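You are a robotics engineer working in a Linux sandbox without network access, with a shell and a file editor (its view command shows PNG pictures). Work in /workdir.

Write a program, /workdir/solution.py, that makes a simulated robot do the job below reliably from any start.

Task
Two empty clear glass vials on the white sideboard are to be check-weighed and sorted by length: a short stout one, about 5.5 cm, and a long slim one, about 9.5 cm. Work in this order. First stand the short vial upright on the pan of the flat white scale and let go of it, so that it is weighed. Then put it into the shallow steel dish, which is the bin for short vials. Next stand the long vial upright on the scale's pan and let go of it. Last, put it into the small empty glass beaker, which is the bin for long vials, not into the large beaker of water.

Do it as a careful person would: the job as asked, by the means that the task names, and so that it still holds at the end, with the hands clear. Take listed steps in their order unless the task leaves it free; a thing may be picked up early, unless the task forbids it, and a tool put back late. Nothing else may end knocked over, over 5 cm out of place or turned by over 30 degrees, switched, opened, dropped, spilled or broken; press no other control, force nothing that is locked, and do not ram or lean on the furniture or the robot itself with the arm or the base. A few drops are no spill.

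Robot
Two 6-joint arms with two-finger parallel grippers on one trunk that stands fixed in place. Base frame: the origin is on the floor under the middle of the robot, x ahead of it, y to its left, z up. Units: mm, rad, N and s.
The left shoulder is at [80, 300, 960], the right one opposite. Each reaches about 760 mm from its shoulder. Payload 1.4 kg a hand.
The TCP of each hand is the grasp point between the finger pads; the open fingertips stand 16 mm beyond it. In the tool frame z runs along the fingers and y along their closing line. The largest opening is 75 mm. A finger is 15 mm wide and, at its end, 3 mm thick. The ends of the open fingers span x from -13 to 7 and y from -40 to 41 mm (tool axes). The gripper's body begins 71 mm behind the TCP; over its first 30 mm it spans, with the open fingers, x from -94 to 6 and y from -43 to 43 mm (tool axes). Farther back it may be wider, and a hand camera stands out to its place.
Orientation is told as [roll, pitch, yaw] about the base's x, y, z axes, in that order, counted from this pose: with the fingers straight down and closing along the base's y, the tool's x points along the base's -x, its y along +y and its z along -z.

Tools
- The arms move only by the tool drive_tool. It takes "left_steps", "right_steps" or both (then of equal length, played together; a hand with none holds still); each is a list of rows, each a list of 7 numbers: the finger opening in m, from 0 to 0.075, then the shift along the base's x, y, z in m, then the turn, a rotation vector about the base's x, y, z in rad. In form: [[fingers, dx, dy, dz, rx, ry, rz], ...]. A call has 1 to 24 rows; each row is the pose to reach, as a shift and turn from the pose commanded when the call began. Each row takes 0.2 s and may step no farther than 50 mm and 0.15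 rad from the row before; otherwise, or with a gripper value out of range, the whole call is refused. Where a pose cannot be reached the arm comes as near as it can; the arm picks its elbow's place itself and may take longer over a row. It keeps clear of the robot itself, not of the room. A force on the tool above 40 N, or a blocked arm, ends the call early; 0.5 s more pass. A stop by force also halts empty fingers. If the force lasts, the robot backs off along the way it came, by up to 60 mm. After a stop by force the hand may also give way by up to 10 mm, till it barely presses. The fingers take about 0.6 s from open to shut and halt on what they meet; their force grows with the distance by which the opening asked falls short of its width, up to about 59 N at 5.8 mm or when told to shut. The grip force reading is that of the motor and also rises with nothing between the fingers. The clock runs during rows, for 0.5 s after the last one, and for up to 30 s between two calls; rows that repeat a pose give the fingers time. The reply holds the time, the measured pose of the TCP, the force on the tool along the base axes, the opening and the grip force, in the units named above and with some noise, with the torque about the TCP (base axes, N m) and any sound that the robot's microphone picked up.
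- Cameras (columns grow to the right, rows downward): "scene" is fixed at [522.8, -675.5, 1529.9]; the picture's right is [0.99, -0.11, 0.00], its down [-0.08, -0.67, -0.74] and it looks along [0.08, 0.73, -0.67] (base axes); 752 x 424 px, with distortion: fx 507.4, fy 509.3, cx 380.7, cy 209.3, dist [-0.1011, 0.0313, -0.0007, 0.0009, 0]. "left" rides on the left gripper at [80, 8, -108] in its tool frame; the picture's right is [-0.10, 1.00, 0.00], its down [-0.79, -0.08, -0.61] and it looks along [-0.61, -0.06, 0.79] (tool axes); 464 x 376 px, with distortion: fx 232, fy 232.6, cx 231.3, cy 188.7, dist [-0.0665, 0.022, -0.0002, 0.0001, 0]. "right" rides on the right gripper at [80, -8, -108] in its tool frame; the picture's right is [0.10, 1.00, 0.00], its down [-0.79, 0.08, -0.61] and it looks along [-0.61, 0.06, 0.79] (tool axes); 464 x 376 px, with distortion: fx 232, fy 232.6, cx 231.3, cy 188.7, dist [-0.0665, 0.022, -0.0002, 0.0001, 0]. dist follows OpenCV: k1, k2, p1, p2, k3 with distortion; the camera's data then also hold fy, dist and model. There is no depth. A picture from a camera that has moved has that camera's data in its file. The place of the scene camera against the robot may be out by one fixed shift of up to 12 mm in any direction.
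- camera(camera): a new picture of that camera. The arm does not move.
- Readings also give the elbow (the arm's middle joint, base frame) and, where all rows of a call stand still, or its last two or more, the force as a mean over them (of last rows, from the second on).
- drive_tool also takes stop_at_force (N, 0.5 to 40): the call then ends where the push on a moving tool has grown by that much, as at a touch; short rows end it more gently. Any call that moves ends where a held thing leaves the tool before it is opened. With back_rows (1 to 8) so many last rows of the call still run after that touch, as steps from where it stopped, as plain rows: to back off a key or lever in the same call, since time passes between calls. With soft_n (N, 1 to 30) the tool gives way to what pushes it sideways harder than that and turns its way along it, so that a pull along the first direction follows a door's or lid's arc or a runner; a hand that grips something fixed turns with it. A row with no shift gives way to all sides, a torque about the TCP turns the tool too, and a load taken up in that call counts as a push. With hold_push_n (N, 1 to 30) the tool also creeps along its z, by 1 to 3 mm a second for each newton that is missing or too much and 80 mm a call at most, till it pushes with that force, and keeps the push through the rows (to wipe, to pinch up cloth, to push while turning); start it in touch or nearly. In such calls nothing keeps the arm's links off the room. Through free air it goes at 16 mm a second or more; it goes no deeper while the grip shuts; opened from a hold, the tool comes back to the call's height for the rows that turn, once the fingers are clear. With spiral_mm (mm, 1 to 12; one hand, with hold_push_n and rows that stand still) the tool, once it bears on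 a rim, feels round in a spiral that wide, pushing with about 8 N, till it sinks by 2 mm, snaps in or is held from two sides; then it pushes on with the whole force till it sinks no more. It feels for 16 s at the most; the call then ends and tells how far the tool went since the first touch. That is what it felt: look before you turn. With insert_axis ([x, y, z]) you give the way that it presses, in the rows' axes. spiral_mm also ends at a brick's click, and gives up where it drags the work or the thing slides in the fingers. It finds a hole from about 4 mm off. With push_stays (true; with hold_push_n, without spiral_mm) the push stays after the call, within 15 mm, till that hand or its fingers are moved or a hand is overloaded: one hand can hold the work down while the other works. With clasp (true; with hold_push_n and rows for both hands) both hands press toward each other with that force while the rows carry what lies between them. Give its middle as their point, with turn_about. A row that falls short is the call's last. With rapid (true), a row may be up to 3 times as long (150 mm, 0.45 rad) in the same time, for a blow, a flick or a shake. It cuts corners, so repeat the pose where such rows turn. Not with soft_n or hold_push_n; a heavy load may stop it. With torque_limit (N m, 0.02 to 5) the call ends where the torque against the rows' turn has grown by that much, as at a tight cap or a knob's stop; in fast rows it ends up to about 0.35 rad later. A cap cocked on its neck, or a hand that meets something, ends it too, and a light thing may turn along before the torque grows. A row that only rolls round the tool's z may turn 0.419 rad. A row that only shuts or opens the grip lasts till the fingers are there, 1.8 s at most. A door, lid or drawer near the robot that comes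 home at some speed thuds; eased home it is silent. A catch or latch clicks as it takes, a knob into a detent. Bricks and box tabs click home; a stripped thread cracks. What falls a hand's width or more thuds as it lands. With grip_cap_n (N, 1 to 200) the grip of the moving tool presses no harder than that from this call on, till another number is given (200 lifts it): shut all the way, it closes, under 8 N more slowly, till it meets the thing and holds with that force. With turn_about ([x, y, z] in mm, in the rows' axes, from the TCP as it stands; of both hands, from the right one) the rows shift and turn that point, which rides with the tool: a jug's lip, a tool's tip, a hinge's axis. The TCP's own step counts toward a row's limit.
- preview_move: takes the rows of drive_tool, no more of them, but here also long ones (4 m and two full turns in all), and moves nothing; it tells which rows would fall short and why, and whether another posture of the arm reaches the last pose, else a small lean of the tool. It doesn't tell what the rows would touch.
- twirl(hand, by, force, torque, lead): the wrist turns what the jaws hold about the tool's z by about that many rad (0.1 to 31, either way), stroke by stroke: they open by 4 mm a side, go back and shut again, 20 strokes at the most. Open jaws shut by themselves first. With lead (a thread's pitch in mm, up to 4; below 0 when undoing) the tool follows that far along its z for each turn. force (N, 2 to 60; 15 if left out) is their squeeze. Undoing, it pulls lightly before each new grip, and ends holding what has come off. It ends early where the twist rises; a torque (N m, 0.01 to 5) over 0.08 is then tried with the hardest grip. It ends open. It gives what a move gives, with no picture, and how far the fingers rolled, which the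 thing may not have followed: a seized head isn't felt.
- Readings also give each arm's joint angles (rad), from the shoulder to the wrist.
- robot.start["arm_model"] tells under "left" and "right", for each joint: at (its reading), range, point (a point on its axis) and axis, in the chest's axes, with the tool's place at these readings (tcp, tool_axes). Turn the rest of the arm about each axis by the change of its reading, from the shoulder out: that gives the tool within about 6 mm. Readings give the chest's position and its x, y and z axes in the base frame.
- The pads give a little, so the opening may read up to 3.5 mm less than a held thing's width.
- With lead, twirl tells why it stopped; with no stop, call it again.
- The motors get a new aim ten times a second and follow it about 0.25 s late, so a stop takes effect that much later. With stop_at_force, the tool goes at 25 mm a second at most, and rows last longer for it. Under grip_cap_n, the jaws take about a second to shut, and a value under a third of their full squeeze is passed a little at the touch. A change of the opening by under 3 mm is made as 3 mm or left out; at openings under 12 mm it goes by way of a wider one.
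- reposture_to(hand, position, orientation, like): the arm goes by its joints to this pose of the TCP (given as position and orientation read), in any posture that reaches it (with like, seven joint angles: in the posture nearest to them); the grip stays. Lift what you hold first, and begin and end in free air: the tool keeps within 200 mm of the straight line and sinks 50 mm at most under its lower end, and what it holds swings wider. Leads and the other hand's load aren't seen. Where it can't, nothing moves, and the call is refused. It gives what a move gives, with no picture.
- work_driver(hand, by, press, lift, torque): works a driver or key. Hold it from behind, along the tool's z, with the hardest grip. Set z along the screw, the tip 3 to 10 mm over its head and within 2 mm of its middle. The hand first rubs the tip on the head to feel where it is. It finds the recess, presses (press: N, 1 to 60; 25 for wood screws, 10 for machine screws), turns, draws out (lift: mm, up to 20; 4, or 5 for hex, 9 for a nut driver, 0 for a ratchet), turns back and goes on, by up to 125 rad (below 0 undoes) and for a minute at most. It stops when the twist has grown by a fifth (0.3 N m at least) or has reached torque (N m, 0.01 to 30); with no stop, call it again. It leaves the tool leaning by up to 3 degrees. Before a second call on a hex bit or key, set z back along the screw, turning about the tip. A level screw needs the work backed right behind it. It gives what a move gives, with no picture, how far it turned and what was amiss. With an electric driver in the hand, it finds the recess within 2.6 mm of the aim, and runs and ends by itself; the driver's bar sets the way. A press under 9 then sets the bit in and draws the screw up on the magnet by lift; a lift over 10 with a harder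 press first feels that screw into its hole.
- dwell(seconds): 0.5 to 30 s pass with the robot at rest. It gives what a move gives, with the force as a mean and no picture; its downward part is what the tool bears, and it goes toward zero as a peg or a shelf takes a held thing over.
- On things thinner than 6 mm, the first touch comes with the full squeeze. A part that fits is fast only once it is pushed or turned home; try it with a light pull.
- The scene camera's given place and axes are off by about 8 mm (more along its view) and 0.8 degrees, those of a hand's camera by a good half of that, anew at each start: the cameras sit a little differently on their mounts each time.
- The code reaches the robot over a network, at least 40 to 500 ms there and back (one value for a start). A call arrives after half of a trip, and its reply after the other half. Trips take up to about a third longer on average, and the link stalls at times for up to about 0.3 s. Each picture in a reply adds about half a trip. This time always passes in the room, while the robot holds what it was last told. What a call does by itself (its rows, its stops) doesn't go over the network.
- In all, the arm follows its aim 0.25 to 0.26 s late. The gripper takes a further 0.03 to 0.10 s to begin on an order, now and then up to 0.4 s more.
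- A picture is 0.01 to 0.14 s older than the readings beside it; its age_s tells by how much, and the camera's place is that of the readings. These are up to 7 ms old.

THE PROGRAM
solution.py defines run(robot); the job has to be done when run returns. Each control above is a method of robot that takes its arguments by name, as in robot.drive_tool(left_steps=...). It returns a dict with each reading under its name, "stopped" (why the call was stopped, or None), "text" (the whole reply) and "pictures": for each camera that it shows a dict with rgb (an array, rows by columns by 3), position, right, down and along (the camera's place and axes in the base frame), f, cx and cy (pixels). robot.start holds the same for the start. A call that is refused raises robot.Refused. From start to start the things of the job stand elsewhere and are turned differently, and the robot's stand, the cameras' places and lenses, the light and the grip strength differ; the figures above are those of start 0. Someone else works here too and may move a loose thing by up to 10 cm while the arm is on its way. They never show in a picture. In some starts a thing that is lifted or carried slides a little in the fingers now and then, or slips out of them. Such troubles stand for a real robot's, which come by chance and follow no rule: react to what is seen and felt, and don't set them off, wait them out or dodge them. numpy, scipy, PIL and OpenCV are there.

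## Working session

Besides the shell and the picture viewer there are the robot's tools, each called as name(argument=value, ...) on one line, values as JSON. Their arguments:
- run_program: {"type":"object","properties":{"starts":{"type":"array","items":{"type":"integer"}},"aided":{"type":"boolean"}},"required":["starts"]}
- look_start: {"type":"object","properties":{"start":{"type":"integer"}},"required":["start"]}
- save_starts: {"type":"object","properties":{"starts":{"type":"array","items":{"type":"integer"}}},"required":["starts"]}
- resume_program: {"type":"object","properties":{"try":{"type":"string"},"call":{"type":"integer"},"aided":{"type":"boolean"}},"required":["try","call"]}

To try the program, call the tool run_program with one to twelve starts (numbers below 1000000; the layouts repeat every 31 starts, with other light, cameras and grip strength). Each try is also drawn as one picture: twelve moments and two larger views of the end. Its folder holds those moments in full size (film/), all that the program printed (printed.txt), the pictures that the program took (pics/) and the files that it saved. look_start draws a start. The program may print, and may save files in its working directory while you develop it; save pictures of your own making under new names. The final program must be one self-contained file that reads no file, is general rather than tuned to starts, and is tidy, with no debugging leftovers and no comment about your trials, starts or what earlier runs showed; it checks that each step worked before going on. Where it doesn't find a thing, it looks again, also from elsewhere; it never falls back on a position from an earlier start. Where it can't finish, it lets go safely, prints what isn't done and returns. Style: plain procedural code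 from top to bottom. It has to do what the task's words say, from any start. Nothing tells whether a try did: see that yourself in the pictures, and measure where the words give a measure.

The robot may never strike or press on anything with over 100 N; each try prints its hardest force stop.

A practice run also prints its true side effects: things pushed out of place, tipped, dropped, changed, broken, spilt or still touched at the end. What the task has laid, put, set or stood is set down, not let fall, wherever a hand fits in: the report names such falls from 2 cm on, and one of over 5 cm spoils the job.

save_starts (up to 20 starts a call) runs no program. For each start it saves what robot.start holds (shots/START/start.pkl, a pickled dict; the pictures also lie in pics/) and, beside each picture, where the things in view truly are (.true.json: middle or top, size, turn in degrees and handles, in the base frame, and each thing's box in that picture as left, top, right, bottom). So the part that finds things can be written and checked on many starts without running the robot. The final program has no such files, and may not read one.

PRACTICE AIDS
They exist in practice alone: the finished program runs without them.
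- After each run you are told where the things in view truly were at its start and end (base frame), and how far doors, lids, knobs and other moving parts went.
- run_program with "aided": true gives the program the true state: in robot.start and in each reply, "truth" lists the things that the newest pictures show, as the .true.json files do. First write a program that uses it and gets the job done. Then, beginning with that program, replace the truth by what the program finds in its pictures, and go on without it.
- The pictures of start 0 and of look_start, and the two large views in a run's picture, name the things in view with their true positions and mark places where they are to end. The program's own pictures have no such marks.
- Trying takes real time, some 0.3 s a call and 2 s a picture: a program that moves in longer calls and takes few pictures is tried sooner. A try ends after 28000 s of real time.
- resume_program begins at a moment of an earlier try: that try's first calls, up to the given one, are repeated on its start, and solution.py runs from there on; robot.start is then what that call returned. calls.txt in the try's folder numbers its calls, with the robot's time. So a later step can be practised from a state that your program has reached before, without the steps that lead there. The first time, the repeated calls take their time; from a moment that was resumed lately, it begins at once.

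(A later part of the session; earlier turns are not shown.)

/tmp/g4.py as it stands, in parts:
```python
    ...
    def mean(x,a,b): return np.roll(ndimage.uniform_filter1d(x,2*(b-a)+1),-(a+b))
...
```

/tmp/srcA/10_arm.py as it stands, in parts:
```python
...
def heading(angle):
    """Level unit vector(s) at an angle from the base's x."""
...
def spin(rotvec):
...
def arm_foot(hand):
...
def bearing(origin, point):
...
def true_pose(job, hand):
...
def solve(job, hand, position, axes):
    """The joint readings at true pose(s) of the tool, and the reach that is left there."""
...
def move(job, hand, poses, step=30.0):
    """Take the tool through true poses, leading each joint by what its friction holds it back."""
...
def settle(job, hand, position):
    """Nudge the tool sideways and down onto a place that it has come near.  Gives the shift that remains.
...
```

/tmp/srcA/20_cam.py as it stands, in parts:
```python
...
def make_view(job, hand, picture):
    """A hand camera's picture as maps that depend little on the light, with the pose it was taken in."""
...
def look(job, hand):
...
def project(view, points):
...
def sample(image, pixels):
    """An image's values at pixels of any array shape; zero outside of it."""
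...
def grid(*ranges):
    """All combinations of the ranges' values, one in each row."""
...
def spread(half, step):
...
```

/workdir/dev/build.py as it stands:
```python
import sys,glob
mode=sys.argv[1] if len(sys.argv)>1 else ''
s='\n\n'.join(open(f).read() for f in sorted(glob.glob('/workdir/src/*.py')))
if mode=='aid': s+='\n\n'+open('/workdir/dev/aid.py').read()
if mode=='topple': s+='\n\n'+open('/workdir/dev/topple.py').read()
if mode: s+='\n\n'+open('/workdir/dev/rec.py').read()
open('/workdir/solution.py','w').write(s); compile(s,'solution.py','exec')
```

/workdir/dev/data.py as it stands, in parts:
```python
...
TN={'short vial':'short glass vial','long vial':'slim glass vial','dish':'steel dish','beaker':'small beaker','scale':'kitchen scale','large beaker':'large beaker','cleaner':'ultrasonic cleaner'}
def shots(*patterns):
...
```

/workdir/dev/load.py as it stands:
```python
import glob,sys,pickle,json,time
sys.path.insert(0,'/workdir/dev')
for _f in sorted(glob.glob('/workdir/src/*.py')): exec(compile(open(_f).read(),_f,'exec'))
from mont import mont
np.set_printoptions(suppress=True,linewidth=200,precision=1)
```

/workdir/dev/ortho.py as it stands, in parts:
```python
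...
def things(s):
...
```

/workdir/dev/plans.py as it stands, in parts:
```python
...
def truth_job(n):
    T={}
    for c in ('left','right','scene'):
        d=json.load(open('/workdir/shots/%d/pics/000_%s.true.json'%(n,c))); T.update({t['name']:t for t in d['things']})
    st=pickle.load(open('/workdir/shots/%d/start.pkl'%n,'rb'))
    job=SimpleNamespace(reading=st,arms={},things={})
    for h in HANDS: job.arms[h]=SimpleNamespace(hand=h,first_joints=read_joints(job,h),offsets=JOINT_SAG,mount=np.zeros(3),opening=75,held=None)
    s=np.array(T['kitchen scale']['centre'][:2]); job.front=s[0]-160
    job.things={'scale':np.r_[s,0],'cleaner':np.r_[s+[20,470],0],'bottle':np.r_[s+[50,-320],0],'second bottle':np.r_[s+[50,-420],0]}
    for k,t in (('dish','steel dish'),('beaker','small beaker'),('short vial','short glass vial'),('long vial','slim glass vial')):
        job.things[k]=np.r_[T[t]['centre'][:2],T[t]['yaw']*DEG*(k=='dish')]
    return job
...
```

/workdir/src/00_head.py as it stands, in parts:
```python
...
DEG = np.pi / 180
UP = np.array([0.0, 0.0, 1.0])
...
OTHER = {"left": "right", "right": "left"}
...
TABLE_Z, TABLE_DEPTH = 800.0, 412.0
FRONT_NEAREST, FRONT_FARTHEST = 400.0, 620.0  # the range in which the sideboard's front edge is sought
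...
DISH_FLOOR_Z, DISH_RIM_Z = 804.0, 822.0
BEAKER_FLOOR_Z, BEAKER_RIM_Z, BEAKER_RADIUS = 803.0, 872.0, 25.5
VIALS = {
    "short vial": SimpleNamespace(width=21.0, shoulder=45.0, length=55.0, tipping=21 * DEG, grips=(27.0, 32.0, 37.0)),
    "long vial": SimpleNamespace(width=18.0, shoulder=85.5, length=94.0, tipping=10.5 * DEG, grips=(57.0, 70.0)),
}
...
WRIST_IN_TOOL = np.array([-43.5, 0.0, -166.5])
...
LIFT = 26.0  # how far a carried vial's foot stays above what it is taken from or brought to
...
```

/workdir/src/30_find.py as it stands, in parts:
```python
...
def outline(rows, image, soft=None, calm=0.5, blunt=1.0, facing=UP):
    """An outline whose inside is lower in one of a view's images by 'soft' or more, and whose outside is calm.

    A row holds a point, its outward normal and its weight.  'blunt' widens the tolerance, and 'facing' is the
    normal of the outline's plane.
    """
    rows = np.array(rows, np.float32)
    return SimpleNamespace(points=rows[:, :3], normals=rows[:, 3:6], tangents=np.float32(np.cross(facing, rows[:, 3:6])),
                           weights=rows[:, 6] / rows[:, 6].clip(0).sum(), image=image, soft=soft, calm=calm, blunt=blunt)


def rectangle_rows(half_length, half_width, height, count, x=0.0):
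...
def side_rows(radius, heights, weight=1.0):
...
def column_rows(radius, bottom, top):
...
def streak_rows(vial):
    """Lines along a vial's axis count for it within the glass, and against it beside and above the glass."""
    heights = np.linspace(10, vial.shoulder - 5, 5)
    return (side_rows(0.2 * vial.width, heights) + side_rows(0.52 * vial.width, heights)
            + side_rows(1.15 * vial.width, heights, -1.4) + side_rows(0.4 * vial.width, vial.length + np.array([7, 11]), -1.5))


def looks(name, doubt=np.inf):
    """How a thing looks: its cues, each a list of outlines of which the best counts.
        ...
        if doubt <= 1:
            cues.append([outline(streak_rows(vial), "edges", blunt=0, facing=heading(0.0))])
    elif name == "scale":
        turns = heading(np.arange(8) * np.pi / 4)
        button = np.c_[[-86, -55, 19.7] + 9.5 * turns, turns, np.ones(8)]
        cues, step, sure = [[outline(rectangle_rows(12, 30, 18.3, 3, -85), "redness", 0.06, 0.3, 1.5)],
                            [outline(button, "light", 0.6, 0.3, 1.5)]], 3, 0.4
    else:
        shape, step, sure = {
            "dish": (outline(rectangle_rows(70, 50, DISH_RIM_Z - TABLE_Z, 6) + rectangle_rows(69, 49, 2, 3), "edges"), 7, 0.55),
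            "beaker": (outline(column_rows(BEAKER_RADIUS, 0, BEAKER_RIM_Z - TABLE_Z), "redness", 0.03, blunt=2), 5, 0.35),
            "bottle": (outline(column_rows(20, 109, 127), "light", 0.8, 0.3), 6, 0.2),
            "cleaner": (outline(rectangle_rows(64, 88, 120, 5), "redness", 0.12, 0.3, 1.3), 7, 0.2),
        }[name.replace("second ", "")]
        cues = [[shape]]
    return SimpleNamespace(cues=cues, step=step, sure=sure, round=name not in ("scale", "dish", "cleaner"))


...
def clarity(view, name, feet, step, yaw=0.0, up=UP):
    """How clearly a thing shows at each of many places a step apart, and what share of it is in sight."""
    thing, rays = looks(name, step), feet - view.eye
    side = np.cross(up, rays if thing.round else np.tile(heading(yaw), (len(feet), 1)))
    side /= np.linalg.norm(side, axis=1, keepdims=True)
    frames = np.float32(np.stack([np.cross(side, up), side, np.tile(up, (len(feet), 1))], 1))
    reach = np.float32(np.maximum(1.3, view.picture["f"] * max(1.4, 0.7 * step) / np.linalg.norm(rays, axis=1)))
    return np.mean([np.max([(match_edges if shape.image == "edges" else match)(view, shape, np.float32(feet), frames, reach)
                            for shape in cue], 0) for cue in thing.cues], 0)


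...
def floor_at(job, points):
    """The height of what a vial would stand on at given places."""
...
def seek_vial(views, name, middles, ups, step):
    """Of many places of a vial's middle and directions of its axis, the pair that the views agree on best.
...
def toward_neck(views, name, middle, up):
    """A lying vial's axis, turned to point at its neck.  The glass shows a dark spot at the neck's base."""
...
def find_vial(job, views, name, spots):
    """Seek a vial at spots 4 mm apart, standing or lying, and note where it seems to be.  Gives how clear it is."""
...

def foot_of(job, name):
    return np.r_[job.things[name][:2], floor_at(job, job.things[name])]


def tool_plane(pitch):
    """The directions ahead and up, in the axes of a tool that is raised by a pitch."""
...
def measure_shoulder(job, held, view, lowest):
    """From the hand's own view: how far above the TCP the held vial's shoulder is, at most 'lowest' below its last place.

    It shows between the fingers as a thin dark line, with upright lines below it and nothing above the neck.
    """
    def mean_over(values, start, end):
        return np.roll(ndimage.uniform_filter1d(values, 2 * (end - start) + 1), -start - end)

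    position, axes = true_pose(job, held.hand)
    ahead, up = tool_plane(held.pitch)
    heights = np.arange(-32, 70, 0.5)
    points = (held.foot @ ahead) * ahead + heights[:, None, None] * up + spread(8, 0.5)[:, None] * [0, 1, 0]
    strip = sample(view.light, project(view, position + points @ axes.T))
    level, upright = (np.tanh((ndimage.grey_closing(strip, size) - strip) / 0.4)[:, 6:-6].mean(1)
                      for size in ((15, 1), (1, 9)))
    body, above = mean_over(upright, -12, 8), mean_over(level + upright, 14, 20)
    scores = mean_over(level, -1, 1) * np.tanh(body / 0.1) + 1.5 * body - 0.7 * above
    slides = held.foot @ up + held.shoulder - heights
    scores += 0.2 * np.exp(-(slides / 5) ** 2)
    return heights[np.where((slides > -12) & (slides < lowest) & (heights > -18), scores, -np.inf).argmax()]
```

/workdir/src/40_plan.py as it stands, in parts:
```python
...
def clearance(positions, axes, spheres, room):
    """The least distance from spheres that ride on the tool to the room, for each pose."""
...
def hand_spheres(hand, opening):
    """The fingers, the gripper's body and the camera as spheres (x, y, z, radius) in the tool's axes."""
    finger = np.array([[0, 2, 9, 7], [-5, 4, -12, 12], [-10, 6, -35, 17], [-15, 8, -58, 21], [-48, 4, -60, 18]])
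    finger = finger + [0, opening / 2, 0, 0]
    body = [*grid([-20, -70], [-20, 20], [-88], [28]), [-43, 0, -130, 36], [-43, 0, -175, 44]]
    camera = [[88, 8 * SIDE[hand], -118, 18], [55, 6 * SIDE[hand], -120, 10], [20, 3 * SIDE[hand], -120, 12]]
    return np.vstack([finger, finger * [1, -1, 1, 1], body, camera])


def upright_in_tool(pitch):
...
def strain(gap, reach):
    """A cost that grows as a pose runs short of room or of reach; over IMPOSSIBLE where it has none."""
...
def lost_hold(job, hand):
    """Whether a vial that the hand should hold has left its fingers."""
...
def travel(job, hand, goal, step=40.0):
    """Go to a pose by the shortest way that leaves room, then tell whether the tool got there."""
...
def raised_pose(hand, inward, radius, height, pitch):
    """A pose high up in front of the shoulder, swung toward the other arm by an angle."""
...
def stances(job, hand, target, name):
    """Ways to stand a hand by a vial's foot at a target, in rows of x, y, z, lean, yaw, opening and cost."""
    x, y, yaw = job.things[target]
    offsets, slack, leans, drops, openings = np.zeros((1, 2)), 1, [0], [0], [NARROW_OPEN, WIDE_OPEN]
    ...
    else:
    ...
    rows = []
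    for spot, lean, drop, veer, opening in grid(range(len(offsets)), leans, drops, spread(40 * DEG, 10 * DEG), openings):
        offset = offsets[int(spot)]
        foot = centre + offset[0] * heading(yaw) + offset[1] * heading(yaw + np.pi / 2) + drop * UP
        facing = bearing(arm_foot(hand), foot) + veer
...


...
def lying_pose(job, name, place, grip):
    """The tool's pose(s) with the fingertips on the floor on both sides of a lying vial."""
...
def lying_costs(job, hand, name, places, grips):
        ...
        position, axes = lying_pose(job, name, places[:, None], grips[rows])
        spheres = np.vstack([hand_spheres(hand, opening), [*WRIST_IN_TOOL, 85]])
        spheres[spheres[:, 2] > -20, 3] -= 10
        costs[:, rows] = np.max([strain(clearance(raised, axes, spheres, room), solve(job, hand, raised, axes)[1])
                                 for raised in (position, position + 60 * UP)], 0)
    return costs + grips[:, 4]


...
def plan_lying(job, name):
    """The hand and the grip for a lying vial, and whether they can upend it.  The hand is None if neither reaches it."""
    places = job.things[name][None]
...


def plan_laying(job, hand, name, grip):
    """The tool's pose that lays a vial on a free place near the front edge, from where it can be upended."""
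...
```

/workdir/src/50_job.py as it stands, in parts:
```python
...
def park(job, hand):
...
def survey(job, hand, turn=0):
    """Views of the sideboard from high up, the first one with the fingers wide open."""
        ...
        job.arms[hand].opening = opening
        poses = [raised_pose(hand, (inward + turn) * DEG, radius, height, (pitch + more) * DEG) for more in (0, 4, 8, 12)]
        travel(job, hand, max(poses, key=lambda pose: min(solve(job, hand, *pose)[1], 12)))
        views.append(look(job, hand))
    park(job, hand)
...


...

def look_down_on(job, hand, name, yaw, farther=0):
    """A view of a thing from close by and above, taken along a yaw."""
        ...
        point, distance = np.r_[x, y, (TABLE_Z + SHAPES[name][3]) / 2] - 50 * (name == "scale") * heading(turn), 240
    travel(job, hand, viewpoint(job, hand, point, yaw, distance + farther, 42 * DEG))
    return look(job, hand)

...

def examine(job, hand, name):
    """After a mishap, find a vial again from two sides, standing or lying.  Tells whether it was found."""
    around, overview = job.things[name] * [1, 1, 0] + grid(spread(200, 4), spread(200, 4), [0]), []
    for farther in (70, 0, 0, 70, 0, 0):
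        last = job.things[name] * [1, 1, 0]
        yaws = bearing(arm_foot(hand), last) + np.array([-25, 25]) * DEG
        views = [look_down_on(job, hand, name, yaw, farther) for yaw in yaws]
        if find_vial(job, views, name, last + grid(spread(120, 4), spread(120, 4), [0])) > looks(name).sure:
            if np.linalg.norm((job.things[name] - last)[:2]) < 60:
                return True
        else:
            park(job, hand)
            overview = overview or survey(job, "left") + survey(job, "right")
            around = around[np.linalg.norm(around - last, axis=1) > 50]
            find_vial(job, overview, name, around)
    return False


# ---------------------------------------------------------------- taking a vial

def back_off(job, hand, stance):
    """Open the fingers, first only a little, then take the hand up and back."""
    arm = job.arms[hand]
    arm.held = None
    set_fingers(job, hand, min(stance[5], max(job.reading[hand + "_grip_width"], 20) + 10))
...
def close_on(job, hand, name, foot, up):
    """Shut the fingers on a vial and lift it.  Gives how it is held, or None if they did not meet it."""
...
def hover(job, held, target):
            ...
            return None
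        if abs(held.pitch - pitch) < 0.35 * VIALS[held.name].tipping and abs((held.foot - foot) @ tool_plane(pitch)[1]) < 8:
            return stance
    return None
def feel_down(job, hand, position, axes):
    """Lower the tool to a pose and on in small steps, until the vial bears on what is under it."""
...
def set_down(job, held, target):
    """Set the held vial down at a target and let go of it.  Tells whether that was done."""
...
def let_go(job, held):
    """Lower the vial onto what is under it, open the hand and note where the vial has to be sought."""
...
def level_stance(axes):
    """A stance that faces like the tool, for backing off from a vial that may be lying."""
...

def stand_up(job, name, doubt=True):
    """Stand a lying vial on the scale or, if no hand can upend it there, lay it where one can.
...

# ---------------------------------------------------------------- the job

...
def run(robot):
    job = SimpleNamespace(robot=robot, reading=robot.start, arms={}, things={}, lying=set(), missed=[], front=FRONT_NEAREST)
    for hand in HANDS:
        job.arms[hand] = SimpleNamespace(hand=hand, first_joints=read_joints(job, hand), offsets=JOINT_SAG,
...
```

```bash
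cd /workdir && cat > /tmp/su.py <<'E'
exec(open('/workdir/dev/data.py').read())
out=[]
for s in shots('013*','014*','015*','018*','019*'):
    if s.fns[-1:]==['stand_up'] or s.fns[-2:]==['stand_up','look']:
        name=list(s.job.lying)[0]; t=s.T[TN[name]]
        out.append(dict(run=s.run,k=s.k,name=name,job=s.job,hand=s.hand,picture=s.picture,true=np.array(t['centre'],float),tilt=t['tilt'],yaw=t['yaw']))
pickle.dump(out,open('/tmp/su.pkl','wb')); print(len(out))
for e in out:
    job,name=e['job'],e['name']; v=make_view(job,e['hand'],e['picture']); pl=job.things[name]; vial=VIALS[name]
    mid=np.r_[pl[:2],floor_at(job,pl)+vial.width/2]; near=grid(spread(9,1.5),spread(9,1.5),[0])
    ups=heading(pl[2]+np.r_[spread(10*DEG,5*DEG),np.pi+spread(10*DEG,5*DEG)])
    m,u,sc=seek_vial([v],name,mid+near,ups,2); fl=[]
    for o in (-50,50): fl.append(seek_vial([v],name,mid+near+o*heading(pl[2]+np.pi/2),ups,2)[2])
    F=spin(pl[2]*UP)
    print(e['run'],e['k'],name[0],'%.2f'%sc,np.round(fl,2).tolist(),'err0',((mid-e['true'])@F)[:2],'err1',((m-e['true'])@F)[:2],'free %.2f'%sample(v.free,project(v,mid+np.linspace(-.5,.5,9)[:,None]*vial.length*heading(pl[2]))).mean())
E
python3 /tmp/su.py
```

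```text
36
015_42 45 l 0.20 [0.07999999821186066, 0.019999999552965164] err0 [-46.5  -2. ] err1 [-44.4  -2.2] free 1.00
015_42 221 l 0.36 [0.10000000149011612, 0.27000001072883606] err0 [-5.3 -1.8] err1 [-6.8  1.2] free 1.00
015_43 124 l 0.39 [0.27000001072883606, 0.019999999552965164] err0 [1.2 1.6] err1 [-0.3 -1.4] free 1.00
015_43 229 l 0.34 [0.05999999865889549, 0.029999999329447746] err0 [2.9 2.6] err1 [2.3 0.5] free 1.00
015_51 80 s 0.31 [0.12999999523162842, -0.0] err0 [-0.9  5.3] err1 [-3.5  0.6] free 1.00
015_51 83 s 0.34 [0.07000000029802322, 0.1899999976158142] err0 [3.4 0.1] err1 [1.9 1.6] free 1.00
015_51 104 s 0.35 [0.14000000059604645, 0.009999999776482582] err0 [-1.3  4.8] err1 [-2.4  0.1] free 1.00
015_51 107 s 0.29 [0.07999999821186066, 0.25] err0 [ 3.9 -0.9] err1 [-0.6 -2.4] free 1.00
015_51 117 s 0.26 [0.11999999731779099, 0.0] err0 [-0.7  3.8] err1 [-2.   0.7] free 1.00
015_51 126 s 0.29 [0.20999999344348907, 0.019999999552965164] err0 [0.9 2.4] err1 [-1.7 -2.3] free 1.00
015_51 129 s 0.37 [0.05999999865889549, 0.20000000298023224] err0 [1.9 2.1] err1 [1.9 0.6] free 1.00
015_51 243 s 0.23 [-0.009999999776482582, 0.0] err0 [-0.3 -4.8] err1 [1.6 1.6] free 1.00
015_51 252 s 0.25 [-0.0, 0.0] err0 [-0.  -2.3] err1 [-5.2 -0.6] free 1.00
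015_51 284 s 0.22 [0.1899999976158142, 0.0] err0 [-0.4  7.4] err1 [-2.4  1.5] free 1.00
015_51 287 s 0.35 [0.05000000074505806, 0.18000000715255737] err0 [1.5 5.1] err1 [1.4 3.6] free 1.00
015_51 290 s 0.32 [0.10000000149011612, -0.019999999552965164] err0 [-0.7 -3.8] err1 [-5.5 -1.2] free 1.00
015_51 299 s 0.30 [0.1599999964237213, 0.009999999776482582] err0 [-1.3  2.7] err1 [-4.  -0.5] free 1.00
015_51 308 s 0.30 [0.11999999731779099, 0.019999999552965164] err0 [-1.4  4.2] err1 [-2.5 -0.4] free 1.00
015_51 311 s 0.39 [0.03999999910593033, 0.11999999731779099] err0 [ 2.5 -0.3] err1 [2.5 2.7] free 1.00
015_51 314 s 0.30 [0.09000000357627869, -0.009999999776482582] err0 [-3.  -2.7] err1 [-6.  -1.2] free 1.00
015_51 323 s 0.29 [0.1599999964237213, -0.029999999329447746] err0 [-1.4  3.7] err1 [-3.7 -4. ] free 1.00
015_51 326 s 0.45 [0.029999999329447746, 0.18000000715255737] err0 [3.6 5. ] err1 [0.9 1.8] free 1.00
015_51 329 s 0.31 [0.12999999523162842, -0.029999999329447746] err0 [ 3.  -1.7] err1 [-6.  -0.2] free 1.00
015_51 338 s 0.31 [0.11999999731779099, 0.009999999776482582] err0 [-1.5  4.7] err1 [-4.1 -0. ] free 1.00
015_51 341 s 0.30 [0.029999999329447746, 0.12999999523162842] err0 [ 2.5 -0.8] err1 [-0.5  0.7] free 1.00
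015_51 344 s 0.28 [0.10000000149011612, -0.009999999776482582] err0 [-0.  -3.2] err1 [-3.  -0.2] free 1.00
015_51 353 s 0.27 [0.1599999964237213, -0.019999999552965164] err0 [-1.8  3.2] err1 [-3.1  0. ] free 1.00
015_51 356 s 0.36 [0.03999999910593033, 0.17000000178813934] err0 [1.5 5.1] err1 [2.6 0.5] free 1.00
015_51 359 s 0.33 [0.07999999821186066, -0.009999999776482582] err0 [-2.5 -0.9] err1 [-7.1  0.2] free 1.00
018_63 146 s 0.28 [0.17000000178813934, 0.09000000357627869] err0 [2.4 1.4] err1 [ 0.9 -0.1] free 1.00
018_63 254 l 0.33 [0.2800000011920929, 0.029999999329447746] err0 [1.9 2.2] err1 [0.4 2.2] free 1.00
019_55 169 l 0.38 [0.0, 0.019999999552965164] err0 [0.6 1.7] err1 [-3.9  0.2] free 1.00
019_56 50 s 0.02 [0.03999999910593033, 0.05000000074505806] err0 [-88.1  -6.8] err1 [-94.8   0.7] free 1.00
019_56 135 s 0.34 [0.11999999731779099, 0.09000000357627869] err0 [-1.7  2.1] err1 [-2.8 -2.5] free 1.00
019_57 236 l 0.27 [0.03999999910593033, 0.009999999776482582] err0 [-1.   3.6] err1 [-2.1 -0.5] free 1.00
019_59 50 s 0.22 [0.009999999776482582, 0.03999999910593033] err0 [ 5.4 -0.4] err1 [-2.1  2.6] free 1.00
```

```bash
cd /workdir && mkdir -p dev/old7 && cp src/*.py dev/old7/ && python3 - <<'E'
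import re
def sub(f,a,b):
    s=open(f).read(); assert s.count(a)==1,(f,a,s.count(a)); open(f,'w').write(s.replace(a,b))
P='src/40_plan.py'; J='src/50_job.py'; F='src/30_find.py'
sub(P,'''    """The fingers, the gripper's body and the camera as spheres (x, y, z, radius) in the tool's axes."""
    finger = np.array([[0, 2, 9, 7], [-5, 4, -12, 12], [-10, 6, -35, 17], [-15, 8, -58, 21], [-48, 4, -60, 18]])
    finger = finger + [0, opening / 2, 0, 0]
''','''    """The fingers, the way that their tips close along, the gripper's body and the camera as spheres.

    A row holds x, y and z in the tool's axes, and the radius.
    """
    finger = np.array([[0, 2, 9, 7], [-5, 4, -12, 12], [-10, 6, -35, 17], [-15, 8, -58, 21], [-48, 4, -60, 18]])
    finger = np.vstack([finger + [0, opening / 2, 0, 0], [0, opening / 4 + 2, 9, 7]])
''')
sub(P,'''        spheres = np.vstack([hand_spheres(hand, opening), [*WRIST_IN_TOOL, 85]])
        spheres[spheres[:, 2] > -20, 3] -= 10
        costs[:, rows] = np.max([strain(clearance(raised, axes, spheres, room), solve(job, hand, raised, axes)[1])
                                 for raised in (position, position + 60 * UP)], 0)
''','''        spheres = np.vstack([hand_spheres(hand, opening), [*WRIST_IN_TOOL, 85]])
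        for raised in (position, position + 60 * UP):
            gap = np.minimum(clearance(raised, axes, spheres[spheres[:, 2] < -20], room),
                             clearance(raised + 10 * UP, axes, spheres[spheres[:, 2] >= -20], room))
            costs[:, rows] = np.maximum(costs[:, rows], strain(gap, solve(job, hand, raised, axes)[1]))
''')
sub(F,'''def foot_of(job, name):''','''def sight_lying(job, view, name):
    """From above a lying vial: how far it lies aside of its place, and how clear it is there."""
    place, across = job.things[name], heading(job.things[name][2] + np.pi / 2)
    middle = foot_of(job, name) + VIALS[name].width / 2 * UP
    ups = heading(place[2] + grid([0, np.pi], spread(10 * DEG, 5 * DEG)).sum(1))
    found, _, score = seek_vial([view], name, middle + grid(spread(9, 1.5), spread(9, 1.5), [0]), ups, 2)
    return ((found - middle) @ across) * across, score


def foot_of(job, name):''')
sub(J,'''def look_down_on(job, hand, name, yaw, farther=0):''','''def look_down_on(job, hand, name, yaw, farther=0, steep=False):''')
sub(J,'''distance + farther, 42 * DEG))''','''distance + farther, (60 if steep else 42) * DEG))''')
s=open(J).read(); a=s.index('def examine'); b=s.index('# ---------------------------------------------------------------- taking')
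s=s[:a]+'''def examine(job, hand, name):
    """After a mishap, find a vial again from two sides, standing or lying.  Tells whether it was found.

    A faint find gets a second, steeper look.  Without any, the next place to try is taken from an overview.
    """
    around = job.things[name] * [1, 1, 0] + grid(spread(200, 4), spread(200, 4), [0])
    overview, steep, sure = [], False, looks(name).sure
    for farther in (70, 0, 0, 0, 70, 0, 0, 0):
        last = job.things[name] * [1, 1, 0]
        yaws = bearing(arm_foot(hand), last) + np.array([-25, 25]) * DEG
        views = [look_down_on(job, hand, name, yaw, farther, steep) for yaw in yaws]
        score = find_vial(job, views, name, last + grid(spread(120, 4), spread(120, 4), [0]))
        if score > sure and np.linalg.norm((job.things[name] - last)[:2]) < 60:
            return True
        steep = 0.1 < score <= sure and not steep
        if score <= sure and not steep:
            park(job, hand)
            overview = overview or survey(job, "left") + survey(job, "right")
            around = around[np.linalg.norm(around - last, axis=1) > 50]
            find_vial(job, overview, name, around)
    return False


'''+s[b:]
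a=s.index('def stand_up'); b=s.index('# ---------------------------------------------------------------- the job')
s=s[:a]+'''def take_lying(job, hand, name, grip):
    """Take a lying vial from right above it.  Gives how it is held, or None if that did not work."""
    place = job.things[name]
    position, axes = lying_pose(job, name, place, grip)
    up = np.cos(np.pi * round(grip[0] / np.pi)) * heading(place[2] + grip[0])
    move(job, hand, [(position + 35 * UP, axes)], 15)
    settle(job, hand, position + 35 * UP)
    feel_down(job, hand, position, axes)
    on_floor = true_pose(job, hand)[0][2] < position[2] + 11
    if not on_floor or not close_on(job, hand, name, position - 4 * UP - grip[2] * up, up):
        back_off(job, hand, level_stance(axes))
    return job.arms[hand].held


def stand_up(job, name, doubt=True):
    """Stand a lying vial on the scale or, if no hand can upend it there, lay it where one can.

    Which end is its neck shows well only from right above.  Tells whether a hand can reach the vial at all.
    """
    hand, grip, upending = plan_lying(job, name)
    if hand is None:
        return False
    park(job, OTHER[hand])
    position, axes = lying_pose(job, name, job.things[name], grip)
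    job.arms[hand].opening = grip[3]
    if not travel(job, hand, (position + 60 * UP, axes), 25):
        return True
    view = look(job, hand)
    aside, score = sight_lying(job, view, name)
    if score < 0.12:
        return True
    job.things[name] = job.things[name] + aside * (score > looks(name).sure)
    middle, up = np.r_[job.things[name][:2], position[2] - 4], heading(job.things[name][2])
    if upending and doubt and toward_neck([view], name, middle, up) @ up < 0:
        job.things[name] = job.things[name] + [0, 0, np.pi]
        return stand_up(job, name, doubt=False)
    held = take_lying(job, hand, name, grip)
    if not held:
        return True
    if upending and not lost_hold(job, hand) and set_down(job, held, "scale"):
        park(job, hand)
        return True
    if not upending and not lost_hold(job, hand):
        position, axes = plan_laying(job, hand, name, np.r_[np.pi * round(grip[0] / np.pi), grip[1:]])
        travel(job, hand, (position + LIFT * UP, axes), 20)
    let_go(job, held)
    return True


'''+s[b:]
s=s.replace('''    job = SimpleNamespace(robot=robot, reading=robot.start, arms={}, things={}, lying=set(), missed=[], front=FRONT_NEAREST)
''','''    job = SimpleNamespace(robot=robot, reading=robot.start, arms={}, front=FRONT_NEAREST, things={}, lying=set(),
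                          missed=[], onward={})
''')
open(J,'w').write(s)
E
python3 dev/cover.py; awk 'length>120{print FILENAME":"FNR": "length}' src/*.py
```

```text
s>scale {'ok': 283, 'far': 23, 'tight': 2, 'off': 1, 'edge': 63}
s>dish {'ok': 153, 'far': 13, 'tight': 17, 'off': 0, 'edge': 189}
l>scale {'ok': 295, 'far': 8, 'tight': 3, 'off': 0, 'edge': 66}
l>beaker {'ok': 117, 'far': 28, 'tight': 12, 'off': 0, 'edge': 215}
src/30_find.py:10: 121
src/30_find.py:11: 121
src/30_find.py:46: 127
src/30_find.py:73: 128
src/30_find.py:74: 122
src/30_find.py:121: 124
src/30_find.py:328: 122
src/40_plan.py:172: 121
src/40_plan.py:316: 121
src/50_job.py:15: 122
src/50_job.py:207: 124
```

```bash
cd /workdir && python3 - <<'E'
def sub(f,a,b):
    s=open(f).read(); assert s.count(a)==1,(f,a,s.count(a)); open(f,'w').write(s.replace(a,b))
P='src/40_plan.py'; J='src/50_job.py'; F='src/30_find.py'
sub(F,'''    rows = np.array(rows, np.float32)
    return SimpleNamespace(points=rows[:, :3], normals=rows[:, 3:6], tangents=np.float32(np.cross(facing, rows[:, 3:6])),
                           weights=rows[:, 6] / rows[:, 6].clip(0).sum(), image=image, soft=soft, calm=calm, blunt=blunt)
''','''    points, normals, weights = np.split(np.array(rows, np.float32), [3, 6], axis=1)
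    return SimpleNamespace(points=points, normals=normals, tangents=np.float32(np.cross(facing, normals)),
                           weights=weights[:, 0] / weights.clip(0).sum(), image=image, soft=soft, calm=calm,
                           blunt=blunt)
''')
sub(F,'''    heights = np.linspace(10, vial.shoulder - 5, 5)
    return (side_rows(0.2 * vial.width, heights) + side_rows(0.52 * vial.width, heights)
            + side_rows(1.15 * vial.width, heights, -1.4) + side_rows(0.4 * vial.width, vial.length + np.array([7, 11]), -1.5))
''','''    heights, above = np.linspace(10, vial.shoulder - 5, 5), vial.length + np.array([7, 11])
    return (side_rows(0.2 * vial.width, heights) + side_rows(0.52 * vial.width, heights)
            + side_rows(1.15 * vial.width, heights, -1.4) + side_rows(0.4 * vial.width, above, -1.5))
''')
sub(F,'''    else:
        shape, step, sure = {
            "dish": (outline(rectangle_rows(70, 50, DISH_RIM_Z - TABLE_Z, 6) + rectangle_rows(69, 49, 2, 3), "edges"), 7, 0.55),
            "beaker": (outline(column_rows(BEAKER_RADIUS, 0, BEAKER_RIM_Z - TABLE_Z), "redness", 0.03, blunt=2), 5, 0.35),
            "bottle": (outline(column_rows(20, 109, 127), "light", 0.8, 0.3), 6, 0.2),
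            "cleaner": (outline(rectangle_rows(64, 88, 120, 5), "redness", 0.12, 0.3, 1.3), 7, 0.2),
        }[name.replace("second ", "")]
        cues = [[shape]]
''','''    elif name == "dish":
        rim_and_foot = rectangle_rows(70, 50, DISH_RIM_Z - TABLE_Z, 6) + rectangle_rows(69, 49, 2, 3)
        cues, step, sure = [[outline(rim_and_foot, "edges")]], 7, 0.55
    elif name == "beaker":
        glass = column_rows(BEAKER_RADIUS, 0, BEAKER_RIM_Z - TABLE_Z)
        cues, step, sure = [[outline(glass, "redness", 0.03, blunt=2)]], 5, 0.35
    elif name == "cleaner":
        cues, step, sure = [[outline(rectangle_rows(64, 88, 120, 5), "redness", 0.12, 0.3, 1.3)]], 7, 0.2
    else:
        bottle_cap = column_rows(20, 109, 127)
        cues, step, sure = [[outline(bottle_cap, "light", 0.8, 0.3)]], 6, 0.2
''')
sub(F,'''    return np.mean([np.max([(match_edges if shape.image == "edges" else match)(view, shape, np.float32(feet), frames, reach)
                            for shape in cue], 0) for cue in thing.cues], 0)
''','''    feet = np.float32(feet)
    return np.mean([np.max([(match_edges if shape.image == "edges" else match)(view, shape, feet, frames, reach)
                            for shape in cue], 0) for cue in thing.cues], 0)
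''')
sub(F,'''"""From the hand's own view: how far above the TCP the held vial's shoulder is, at most 'lowest' below its last place.
''','''"""From the hand's own view: how far above the TCP the held vial's shoulder is, at most 'lowest' lower than before.
''')
sub(P,'''    for spot, lean, drop, veer, opening in grid(range(len(offsets)), leans, drops, spread(40 * DEG, 10 * DEG), openings):
        offset = offsets[int(spot)]
''','''    veers = spread(40 * DEG, 10 * DEG)
    for index, lean, drop, veer, opening in grid(range(len(offsets)), leans, drops, veers, openings):
        offset = offsets[int(index)]
''')
sub(P,'''"""The hand and the grip for a lying vial, and whether they can upend it.  The hand is None if neither reaches it."""''',
 '''"""The hand (None if neither reaches it) and the grip for a lying vial, and whether they can upend it."""''')
sub(J,'''        poses = [raised_pose(hand, (inward + turn) * DEG, radius, height, (pitch + more) * DEG) for more in (0, 4, 8, 12)]
''','''        poses = [raised_pose(hand, (inward + turn) * DEG, radius, height, (pitch + more) * DEG)
                 for more in (0, 4, 8, 12)]
''')
sub(J,'''        if abs(held.pitch - pitch) < 0.35 * VIALS[held.name].tipping and abs((held.foot - foot) @ tool_plane(pitch)[1]) < 8:
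''','''        slide = (held.foot - foot) @ upright_in_tool(pitch)
        if abs(held.pitch - pitch) < 0.35 * VIALS[held.name].tipping and abs(slide) < 8:
''')
E
awk 'length>120{print FILENAME":"FNR": "length}' src/*.py; cat src/35_cal.py; (timeout 560 python3 dev/plans.py | cut -c1-170)
```

```text
# ---------------------------------------------------------------- calibration

def calibrate_mount(views):
    """How far the camera sits from its nominal place on the hand, from the tips of the wide open fingers."""
    light = np.max([view.light - np.percentile(view.light, 65) for view in views], 0)
    dark = cv2.morphologyEx((light < -0.55).astype(np.uint8), cv2.MORPH_OPEN, np.ones((2, 2)))
    _, parts = cv2.connectedComponents(dark)
    gripper = parts == np.bincount(parts[dark > 0]).argmax()
    view, tips = views[-1], []
    nominal = np.array([[4.6, -39.5, 12.9], [4.6, 40.9, 12.9]])
    for column, row in to_pixels(view, (nominal - view.lens_position) @ view.lens_axes).astype(int):
        rows, columns = np.nonzero(gripper[row - 24:row + 30, column - 30:column + 30])
        if not len(rows) or rows.min() == 0:
            return np.zeros(3)
        tips.append([column - 30 + columns[rows <= rows.min() + 4].mean(), row - 24 + rows.min()])
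    fit = least_squares(
        lambda mount: (to_pixels(view, (nominal - view.lens_position - mount) @ view.lens_axes) - tips).ravel(),
        np.zeros(3))
    return fit.x if abs(fit.fun).max() < 2.5 else np.zeros(3)


def rough_offsets(views):
    """The offsets of an arm's wrist joints and the x of the sideboard's front, from the top's two long edges."""
    wrists = grid(*[spread(9 * DEG, 1.2 * DEG)] * 3)
    fronts = np.arange(FRONT_NEAREST, FRONT_FARTHEST, 7.0)
    score = np.zeros((len(wrists), len(fronts))) - 0.004 * ((wrists / (6 * DEG)) ** 2).sum(1)[:, None]
    for view in views:
        base = placed(view, JOINT_SAG)
        probes = [placed(view, JOINT_SAG + DEG * joint) for joint in np.eye(6)[3:]]
        eyes = base.eye + wrists / DEG @ [probe.eye - base.eye for probe in probes]
        axes = spin(wrists / DEG @ [turn_between(base.axes, probe.axes) for probe in probes]) @ base.axes
        for image, depth, limit in ((3 * view.warmth, 0, 0.12), (view.light, TABLE_DEPTH, 0.2)):
            fall = np.clip(-7 * np.gradient(blur(image, 2.5), axis=0), -limit, limit) * (blur(view.free, 3) > 0.97)
            points = grid(fronts + depth, base.eye[1] + spread(400, 32), [TABLE_Z])
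            rays = np.float32(points - eyes[:, None]) @ np.float32(axes)
            score += sample(fall, to_pixels(view, rays)).reshape(len(wrists), len(fronts), -1).mean(2)
    best_wrist, best_front = np.unravel_index(score.argmax(), score.shape)
    return JOINT_SAG + np.r_[0, 0, 0, wrists[best_wrist]], fronts[best_front]


def find_edges(view, points, outward, tangents, channels, reach):
    """Seek steps up along 'outward' near model points: their pixels, normals and which ones were found."""
    pixels = project(view, points)
    along = project(view, points + tangents) - pixels
    normals = np.c_[-along[:, 1], along[:, 0]] / np.maximum(np.linalg.norm(along, axis=1), 1e-9)[:, None]
    normals *= np.sign(((project(view, points + outward) - pixels) * normals).sum(1))[:, None]
    offsets = spread(reach + 1, 0.25)
    probes = pixels[:, None] + normals[:, None] * offsets[:, None]
    values = np.where(channels[:, None], -3 * sample(view.warmth, probes), sample(view.light, probes))
    steps = (values[:, 8:] - values[:, :-8]) * (1 - 0.4 * (offsets[4:-4] / reach) ** 2)
    found = (sample(view.free, probes).min(1) > 0.99) & (steps.max(1) > 0.05)
    return pixels + normals * offsets[4:-4][steps.argmax(1), None], normals, found


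def landmark_edges(front, scale):
    """Points on the top's long edges and round the scale's display and button, for find_edges."""
    turn = np.arange(12) * np.pi / 6
    long, short = np.linspace(-26, 26, 8), np.linspace(-8, 8, 4)
    marks = np.vstack([grid([-97, -73], long, [0.3]), grid(short - 85, [-30, 30], [0.3]),
                       [-86, -55, 1.7] + 9.7 * heading(turn)])
    outward = heading(np.r_[[np.pi] * 8, [0] * 8, [-np.pi / 2, np.pi / 2] * 4, turn] + scale[2])
    edges = grid([front, front + TABLE_DEPTH], spread(480, 16), [TABLE_Z])
    at_front = edges[:, 0] == front
    points = np.vstack([edges, [scale[0], scale[1], PAN_Z] + marks @ spin(scale[2] * UP).T])
    outward = np.vstack([heading(np.where(at_front, 0, np.pi)), outward])
    return points, outward, np.cross(UP, outward), np.r_[at_front, np.zeros(len(marks), bool)]


def refine_offsets(job, views, scales):
    """Fit both arms' joint offsets, the sideboard's front and the scale's place to the edges in all views.

    For each view, 'scales' holds the place where the scale seems to stand in it.
    """
    def placed_by(values, view):
        return placed(view, values[4:].reshape(2, 6)[HANDS.index(view.arm.hand)] * DEG)

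    def model(values):
        return landmark_edges(values[0], values[1:4] * [1, 1, DEG])

    def misfit(values):
        points = model(values)[0]
        gaps = [((project(placed_by(values, view), points) - pixels) * normals).sum(1)[found]
                for view, (pixels, normals, found) in zip(views, edges)]
        gaps = np.concatenate(gaps) / softness
        return np.r_[0.5 * softness * np.sign(gaps) * np.sqrt(np.log1p(gaps ** 2)),
                     ((values[4:].reshape(2, 6) * DEG - JOINT_SAG) / JOINT_SCATTER).ravel()]

    values = np.r_[job.front, job.things["scale"] / [1, 1, DEG],
                   np.concatenate([job.arms[hand].offsets / DEG for hand in HANDS])]
    edges = [find_edges(view, *landmark_edges(job.front, scale), 5) for view, scale in zip(views, scales)]
    for softness, reach in ((6.0, 4), (1.6, 3), (1.2, 3), (1.2, 3)):
        values = least_squares(misfit, values, max_nfev=15).x
        edges = [find_edges(placed_by(values, view), *model(values), reach) for view in views]
    for hand, offsets in zip(HANDS, values[4:].reshape(2, 6)):
        job.arms[hand].offsets = offsets * DEG
    job.front, job.things["scale"] = values[0], values[1:4] * [1, 1, DEG]


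def calibrate(job, views):
    """Calibrate both arms on the sideboard's edges and the scale.  Tells whether the scale was found."""
    fronts = []
    for arm in job.arms.values():
        arm.offsets, front = rough_offsets([view for view in views if view.arm is arm])
        fronts.append(front)
    job.front = np.mean(fronts)
    views = [placed(view, view.arm.offsets) for view in views]
    finds = [search(job, [view], "scale", job.front + np.arange(100, 320, 3), spread(360, 3)) for view in views]
    sure = [place for place, score in finds if score > looks("scale").sure]
    if len(sure) < 2:
        return False
    scale = job.things["scale"] = np.median(sure, 0)
    refine_offsets(job, views, [place if np.linalg.norm(place - scale) < 30 else scale for place, _ in finds])
    return TrueTraceback (most recent call last):
  File "/workdir/dev/plans.py", line 22, in <module>
    rate_pan(job,name); plan=plan_transfer(job,name,target,HANDS)
    ~~~~~~~~^^^^^^^^^^
  File "/workdir/src/40_plan.py", line 237, in rate_pan
    table, taking = stance_costs(job, hand, "scale", name, pitches, feet)
                    ~~~~~~~~~~~~^^^^^^^^^^^^^^^^^^^^^^^^^^^^^^^^^^^^^^^^^
  File "/workdir/src/40_plan.py", line 218, in stance_costs
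    [pose_strain(job, hand, position + shift, axes, opening, skip) for shift in shifts], 0)
     ~~~~~~~~~~~^^^^^^^^^^^^^^^^^^^^^^^^^^^^^^^^^^^^^^^^^^^^^^^^^^
  File "/workdir/src/40_plan.py", line 73, in pose_strain
    gap = clearance(positions, axes, hand_spheres(hand, opening), prisms(job, skip))
                                                                  ~~~~~~^^^^^^^^^^^
  File "/workdir/src/40_plan.py", line 9, in prisms
    rows.append([*prism_of(job, name), name == "dish"])
                  ~~~~~~~~^^^^^^^^^^^
  File "/workdir/src/30_find.py", line 131, in prism_of
    if name in job.lying:
               ^^^^^^^^^
AttributeError: 'types.SimpleNamespace' object has no attribute 'lying'
```

```bash
cd /workdir && cat dev/plans.py && sed -i 's/job=SimpleNamespace(/job=SimpleNamespace(lying=set(),/' dev/plans.py && (timeout 560 python3 dev/plans.py | cut -c1-150)
```

```text
# plan all four steps on the true layouts; print hand, pitch, grip, reach and gap at each end
exec(open('/workdir/dev/load.py').read())
def truth_job(n):
    T={}
    for c in ('left','right','scene'):
        d=json.load(open('/workdir/shots/%d/pics/000_%s.true.json'%(n,c))); T.update({t['name']:t for t in d['things']})
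    st=pickle.load(open('/workdir/shots/%d/start.pkl'%n,'rb'))
    job=SimpleNamespace(reading=st,arms={},things={})
    for h in HANDS: job.arms[h]=SimpleNamespace(hand=h,first_joints=read_joints(job,h),offsets=JOINT_SAG,mount=np.zeros(3),opening=75,held=None)
    s=np.array(T['kitchen scale']['centre'][:2]); job.front=s[0]-160
    job.things={'scale':np.r_[s,0],'cleaner':np.r_[s+[20,470],0],'bottle':np.r_[s+[50,-320],0],'second bottle':np.r_[s+[50,-420],0]}
    for k,t in (('dish','steel dish'),('beaker','small beaker'),('short vial','short glass vial'),('long vial','slim glass vial')):
        job.things[k]=np.r_[T[t]['centre'][:2],T[t]['yaw']*DEG*(k=='dish')]
    return job
def info(job,hand,name,stance,pitch,foot,skip):
    p,R=stance_pose(stance,pitch,foot)
    return 'r%3d g%2d'%(solve(job,hand,p,R)[1],clearance(p,R,hand_spheres(hand,stance[5]),prisms(job,skip)))
if __name__=='__main__':
  for n in [int(a) for a in sys.argv[1:]] or range(31):
    job=truth_job(n); line='%2d'%n
    for name,target in STEPS:
        rate_pan(job,name); plan=plan_transfer(job,name,target,HANDS)
        a=info(job,plan.hand,name,plan.stance,plan.pitch,plan.foot,[name]); del job.things[name]
        st,c=plan_setting(job,plan,target)
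        line+=' |%s p%d h%d %s>%s'%(plan.hand[0],round(plan.pitch/DEG),np.linalg.norm(plan.foot).round(),a,info(job,plan.hand,name,st,plan.pitch,plan.foot,[name,'beaker']))
        if target=='beaker': line+=' lean%d drop%d'%(st[3]/DEG,st[2]-803)
        if plan.cost>IMPOSSIBLE: line+=' IMPOSSIBLE'
        job.things[name]=np.r_[st[:2],0]
    print(line)
 0 |r p46 h32 r 62 g18>r 62 g16 |r p54 h37 r 88 g19>r 35 g16 |r p42 h57 r174 g23>r 58 g41 |r p70 h70 r149 g20>r 34 g11 lean4 drop9
 1 |r p54 h37 r 41 g16>r 42 g22 |l p58 h32 r 38 g18>r104 g19 |r p58 h57 r198 g45>r 37 g29 |r p62 h70 r 48 g31>r 10 g 5 lean16 drop15
 2 |l p54 h37 r 83 g 4>r 34 g17 |l p54 h37 r 34 g17>r150 g21 |r p50 h57 r170 g44>r 37 g42 |r p50 h70 r 34 g55>r114 g57 lean0 drop9
 3 |r p46 h32 r140 g16>r 60 g16 |r p50 h32 r 75 g17>r 39 g18 |r p42 h57 r187 g32>r 41 g41 |r p46 h70 r 54 g54>r 91 g48 lean0 drop9
 4 |r p46 h32 r 84 g18>r 39 g16 |l p58 h32 r 33 g18>r182 g13 |r p46 h57 r196 g23>r 41 g41 |r p46 h70 r 38 g54>r146 g62 lean0 drop9
 5 |r p50 h37 r 28 g11>r 53 g22 |l p58 h32 r 33 g18>r174 g13 |r p46 h57 r121 g43>r 41 g41 |r p70 h70 r 93 g21>r 28 g11 lean4 drop9
 6 |r p54 h37 r 35 g15>r 42 g22 |l p58 h32 r 38 g18>r165 g24 |r p58 h57 r124 g31>r 37 g29 |r p66 h70 r 60 g21>r  9 g 6 lean12 drop15
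 7 |r p46 h37 r 34 g14>r 62 g21 |r p50 h32 r 78 g17>r 38 g23 |r p42 h57 r181 g23>r 58 g41 |r p70 h70 r149 g20>r 34 g11 lean4 drop9
 8 |r p50 h37 r 28 g 9>r 53 g22 |l p58 h32 r 33 g18>r109 g18 |r p46 h57 r168 g43>r 41 g41 |r p58 h70 r 83 g38>r 50 g41 lean4 drop9
 9 |r p46 h37 r 64 g18>r 45 g21 |r p58 h32 r 65 g18>r 29 g18 |r p46 h57 r149 g43>r 41 g41 |r p66 h70 r105 g19>r 23 g14 lean8 drop12
10 |r p50 h32 r 27 g14>r 70 g17 |l p54 h37 r 37 g22>r133 g15 |r p46 h57 r172 g23>r 41 g41 |r p46 h70 r 38 g54>r 77 g36 lean0 drop9
11 |r p50 h32 r 53 g19>r 39 g17 |l p54 h37 r 34 g17>r108 g16 |r p50 h57 r177 g39>r 37 g42 |r p66 h70 r 88 g17>r 14 g14 lean8 drop12
12 |l p58 h32 r166 g17>r 29 g18 |l p58 h37 r 31 g16>r 82 g15 |r p58 h57 r187 g45>r 37 g29 |r p58 h70 r 35 g41>r117 g52 lean0 drop9
13 |l p54 h32 r195 g19>r 38 g17 |l p54 h32 r 38 g17>r138 g15 |r p46 h57 r194 g23>r 41 g41 |r p46 h70 r 38 g54>r111 g68 lean0 drop9
14 |l p54 h32 r189 g18>r 38 g17 |l p54 h32 r 38 g17>r110 g16 |r p46 h57 r183 g43>r 41 g41 |r p46 h70 r 38 g54>r 77 g64 lean0 drop9
15 |r p50 h32 r 30 g19>r 41 g17 |l p58 h32 r 40 g17>r153 g24 |r p50 h57 r196 g40>r 37 g42 |r p58 h70 r 63 g37>r 63 g51 lean0 drop9
16 |l p54 h32 r169 g19>r 38 g17 |l p54 h32 r 38 g17>r106 g14 |r p46 h57 r198 g34>r 41 g41 |r p66 h70 r105 g19>r 24 g14 lean8 drop12
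17 |r p50 h32 r116 g18>r 32 g17 |r p62 h37 r 68 g14>r 31 g17 |r p58 h57 r167 g45>r 39 g25 |r p62 h70 r 50 g28>r 39 g31 lean4 drop9
18 |r p46 h37 r 35 g17>r 36 g21 |l p62 h37 r 20 g14>r 67 g13 |r p50 h57 r 84 g44>r 43 g42 |r p66 h70 r 94 g25>r 22 g14 lean8 drop12
19 |r p46 h32 r 93 g18>r 55 g16 |l p54 h32 r 38 g17>r120 g13 |r p46 h57 r189 g29>r 41 g41 |r p66 h70 r105 g19>r 12 g 6 lean12 drop15
20 |r p46 h37 r 60 g19>r 45 g21 |r p58 h32 r 65 g18>r 33 g17 |r p46 h57 r198 g43>r 41 g41 |r p46 h70 r 38 g54>r104 g62 lean0 drop9
21 |l p54 h37 r103 g13>r 34 g17 |l p54 h37 r 34 g17>r129 g16 |r p50 h57 r156 g44>r 37 g42 |r p58 h70 r 63 g37>r 56 g51 lean0 drop9
22 |l p54 h37 r183 g13>r 37 g22 |l p54 h32 r 38 g17>r 91 g13 |r p46 h57 r199 g29>r 41 g41 |r p46 h70 r 38 g54>r140 g68 lean0 drop9
23 |l p50 h32 r182 g19>r 39 g17 |l p50 h32 r 39 g17>r189 g16 |r p50 h57 r105 g24>r 37 g42 |r p62 h70 r 76 g27>r 26 g23 lean8 drop12
24 |r p46 h32 r 69 g18>r 62 g16 |r p50 h32 r 78 g17>r 34 g15 |r p42 h57 r143 g43>r 41 g41 |r p58 h70 r 99 g38>r 54 g51 lean0 drop9
25 |r p46 h32 r 79 g18>r 55 g16 |l p54 h32 r 38 g17>r116 g16 |r p46 h57 r181 g36>r 41 g41 |r p46 h70 r 38 g54>r 94 g45 lean0 drop9
26 |l p58 h32 r179 g20>r 33 g18 |l p58 h32 r 31 g18>r 37 g18 |r p58 h57 r176 g25>r 39 g25 |r p58 h70 r 37 g38>r148 g62 lean0 drop9
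27 |l p50 h32 r146 g19>r 46 g17 |l p50 h32 r 46 g17>r102 g16 |l p50 h57 r 49 g38>r 41 g42 |r p58 h70 r 40 g37>r147 g43 lean0 drop9
28 |r p46 h32 r 70 g18>r 55 g16 |l p54 h32 r 38 g17>r129 g13 |r p46 h57 r113 g15>r 41 g41 |r p46 h70 r 38 g54>r121 g68 lean0 drop9
29 |r p46 h32 r 72 g18>r 46 g16 |r p50 h32 r 61 g17>r 34 g19 |r p46 h57 r155 g43>r 41 g41 |r p50 h70 r 54 g55>r 48 g23 lean4 drop9
30 |r p46 h32 r107 g18>r 73 g16 |l p58 h27 r 24 g13>r 25 g13 |r p42 h57 r176 g23>r 41 g41 |r p54 h70 r 85 g48>r 52 g51 lean4 drop9
```

```bash
cd /workdir && python3 dev/build.py topple
```

```text
(no output)
```

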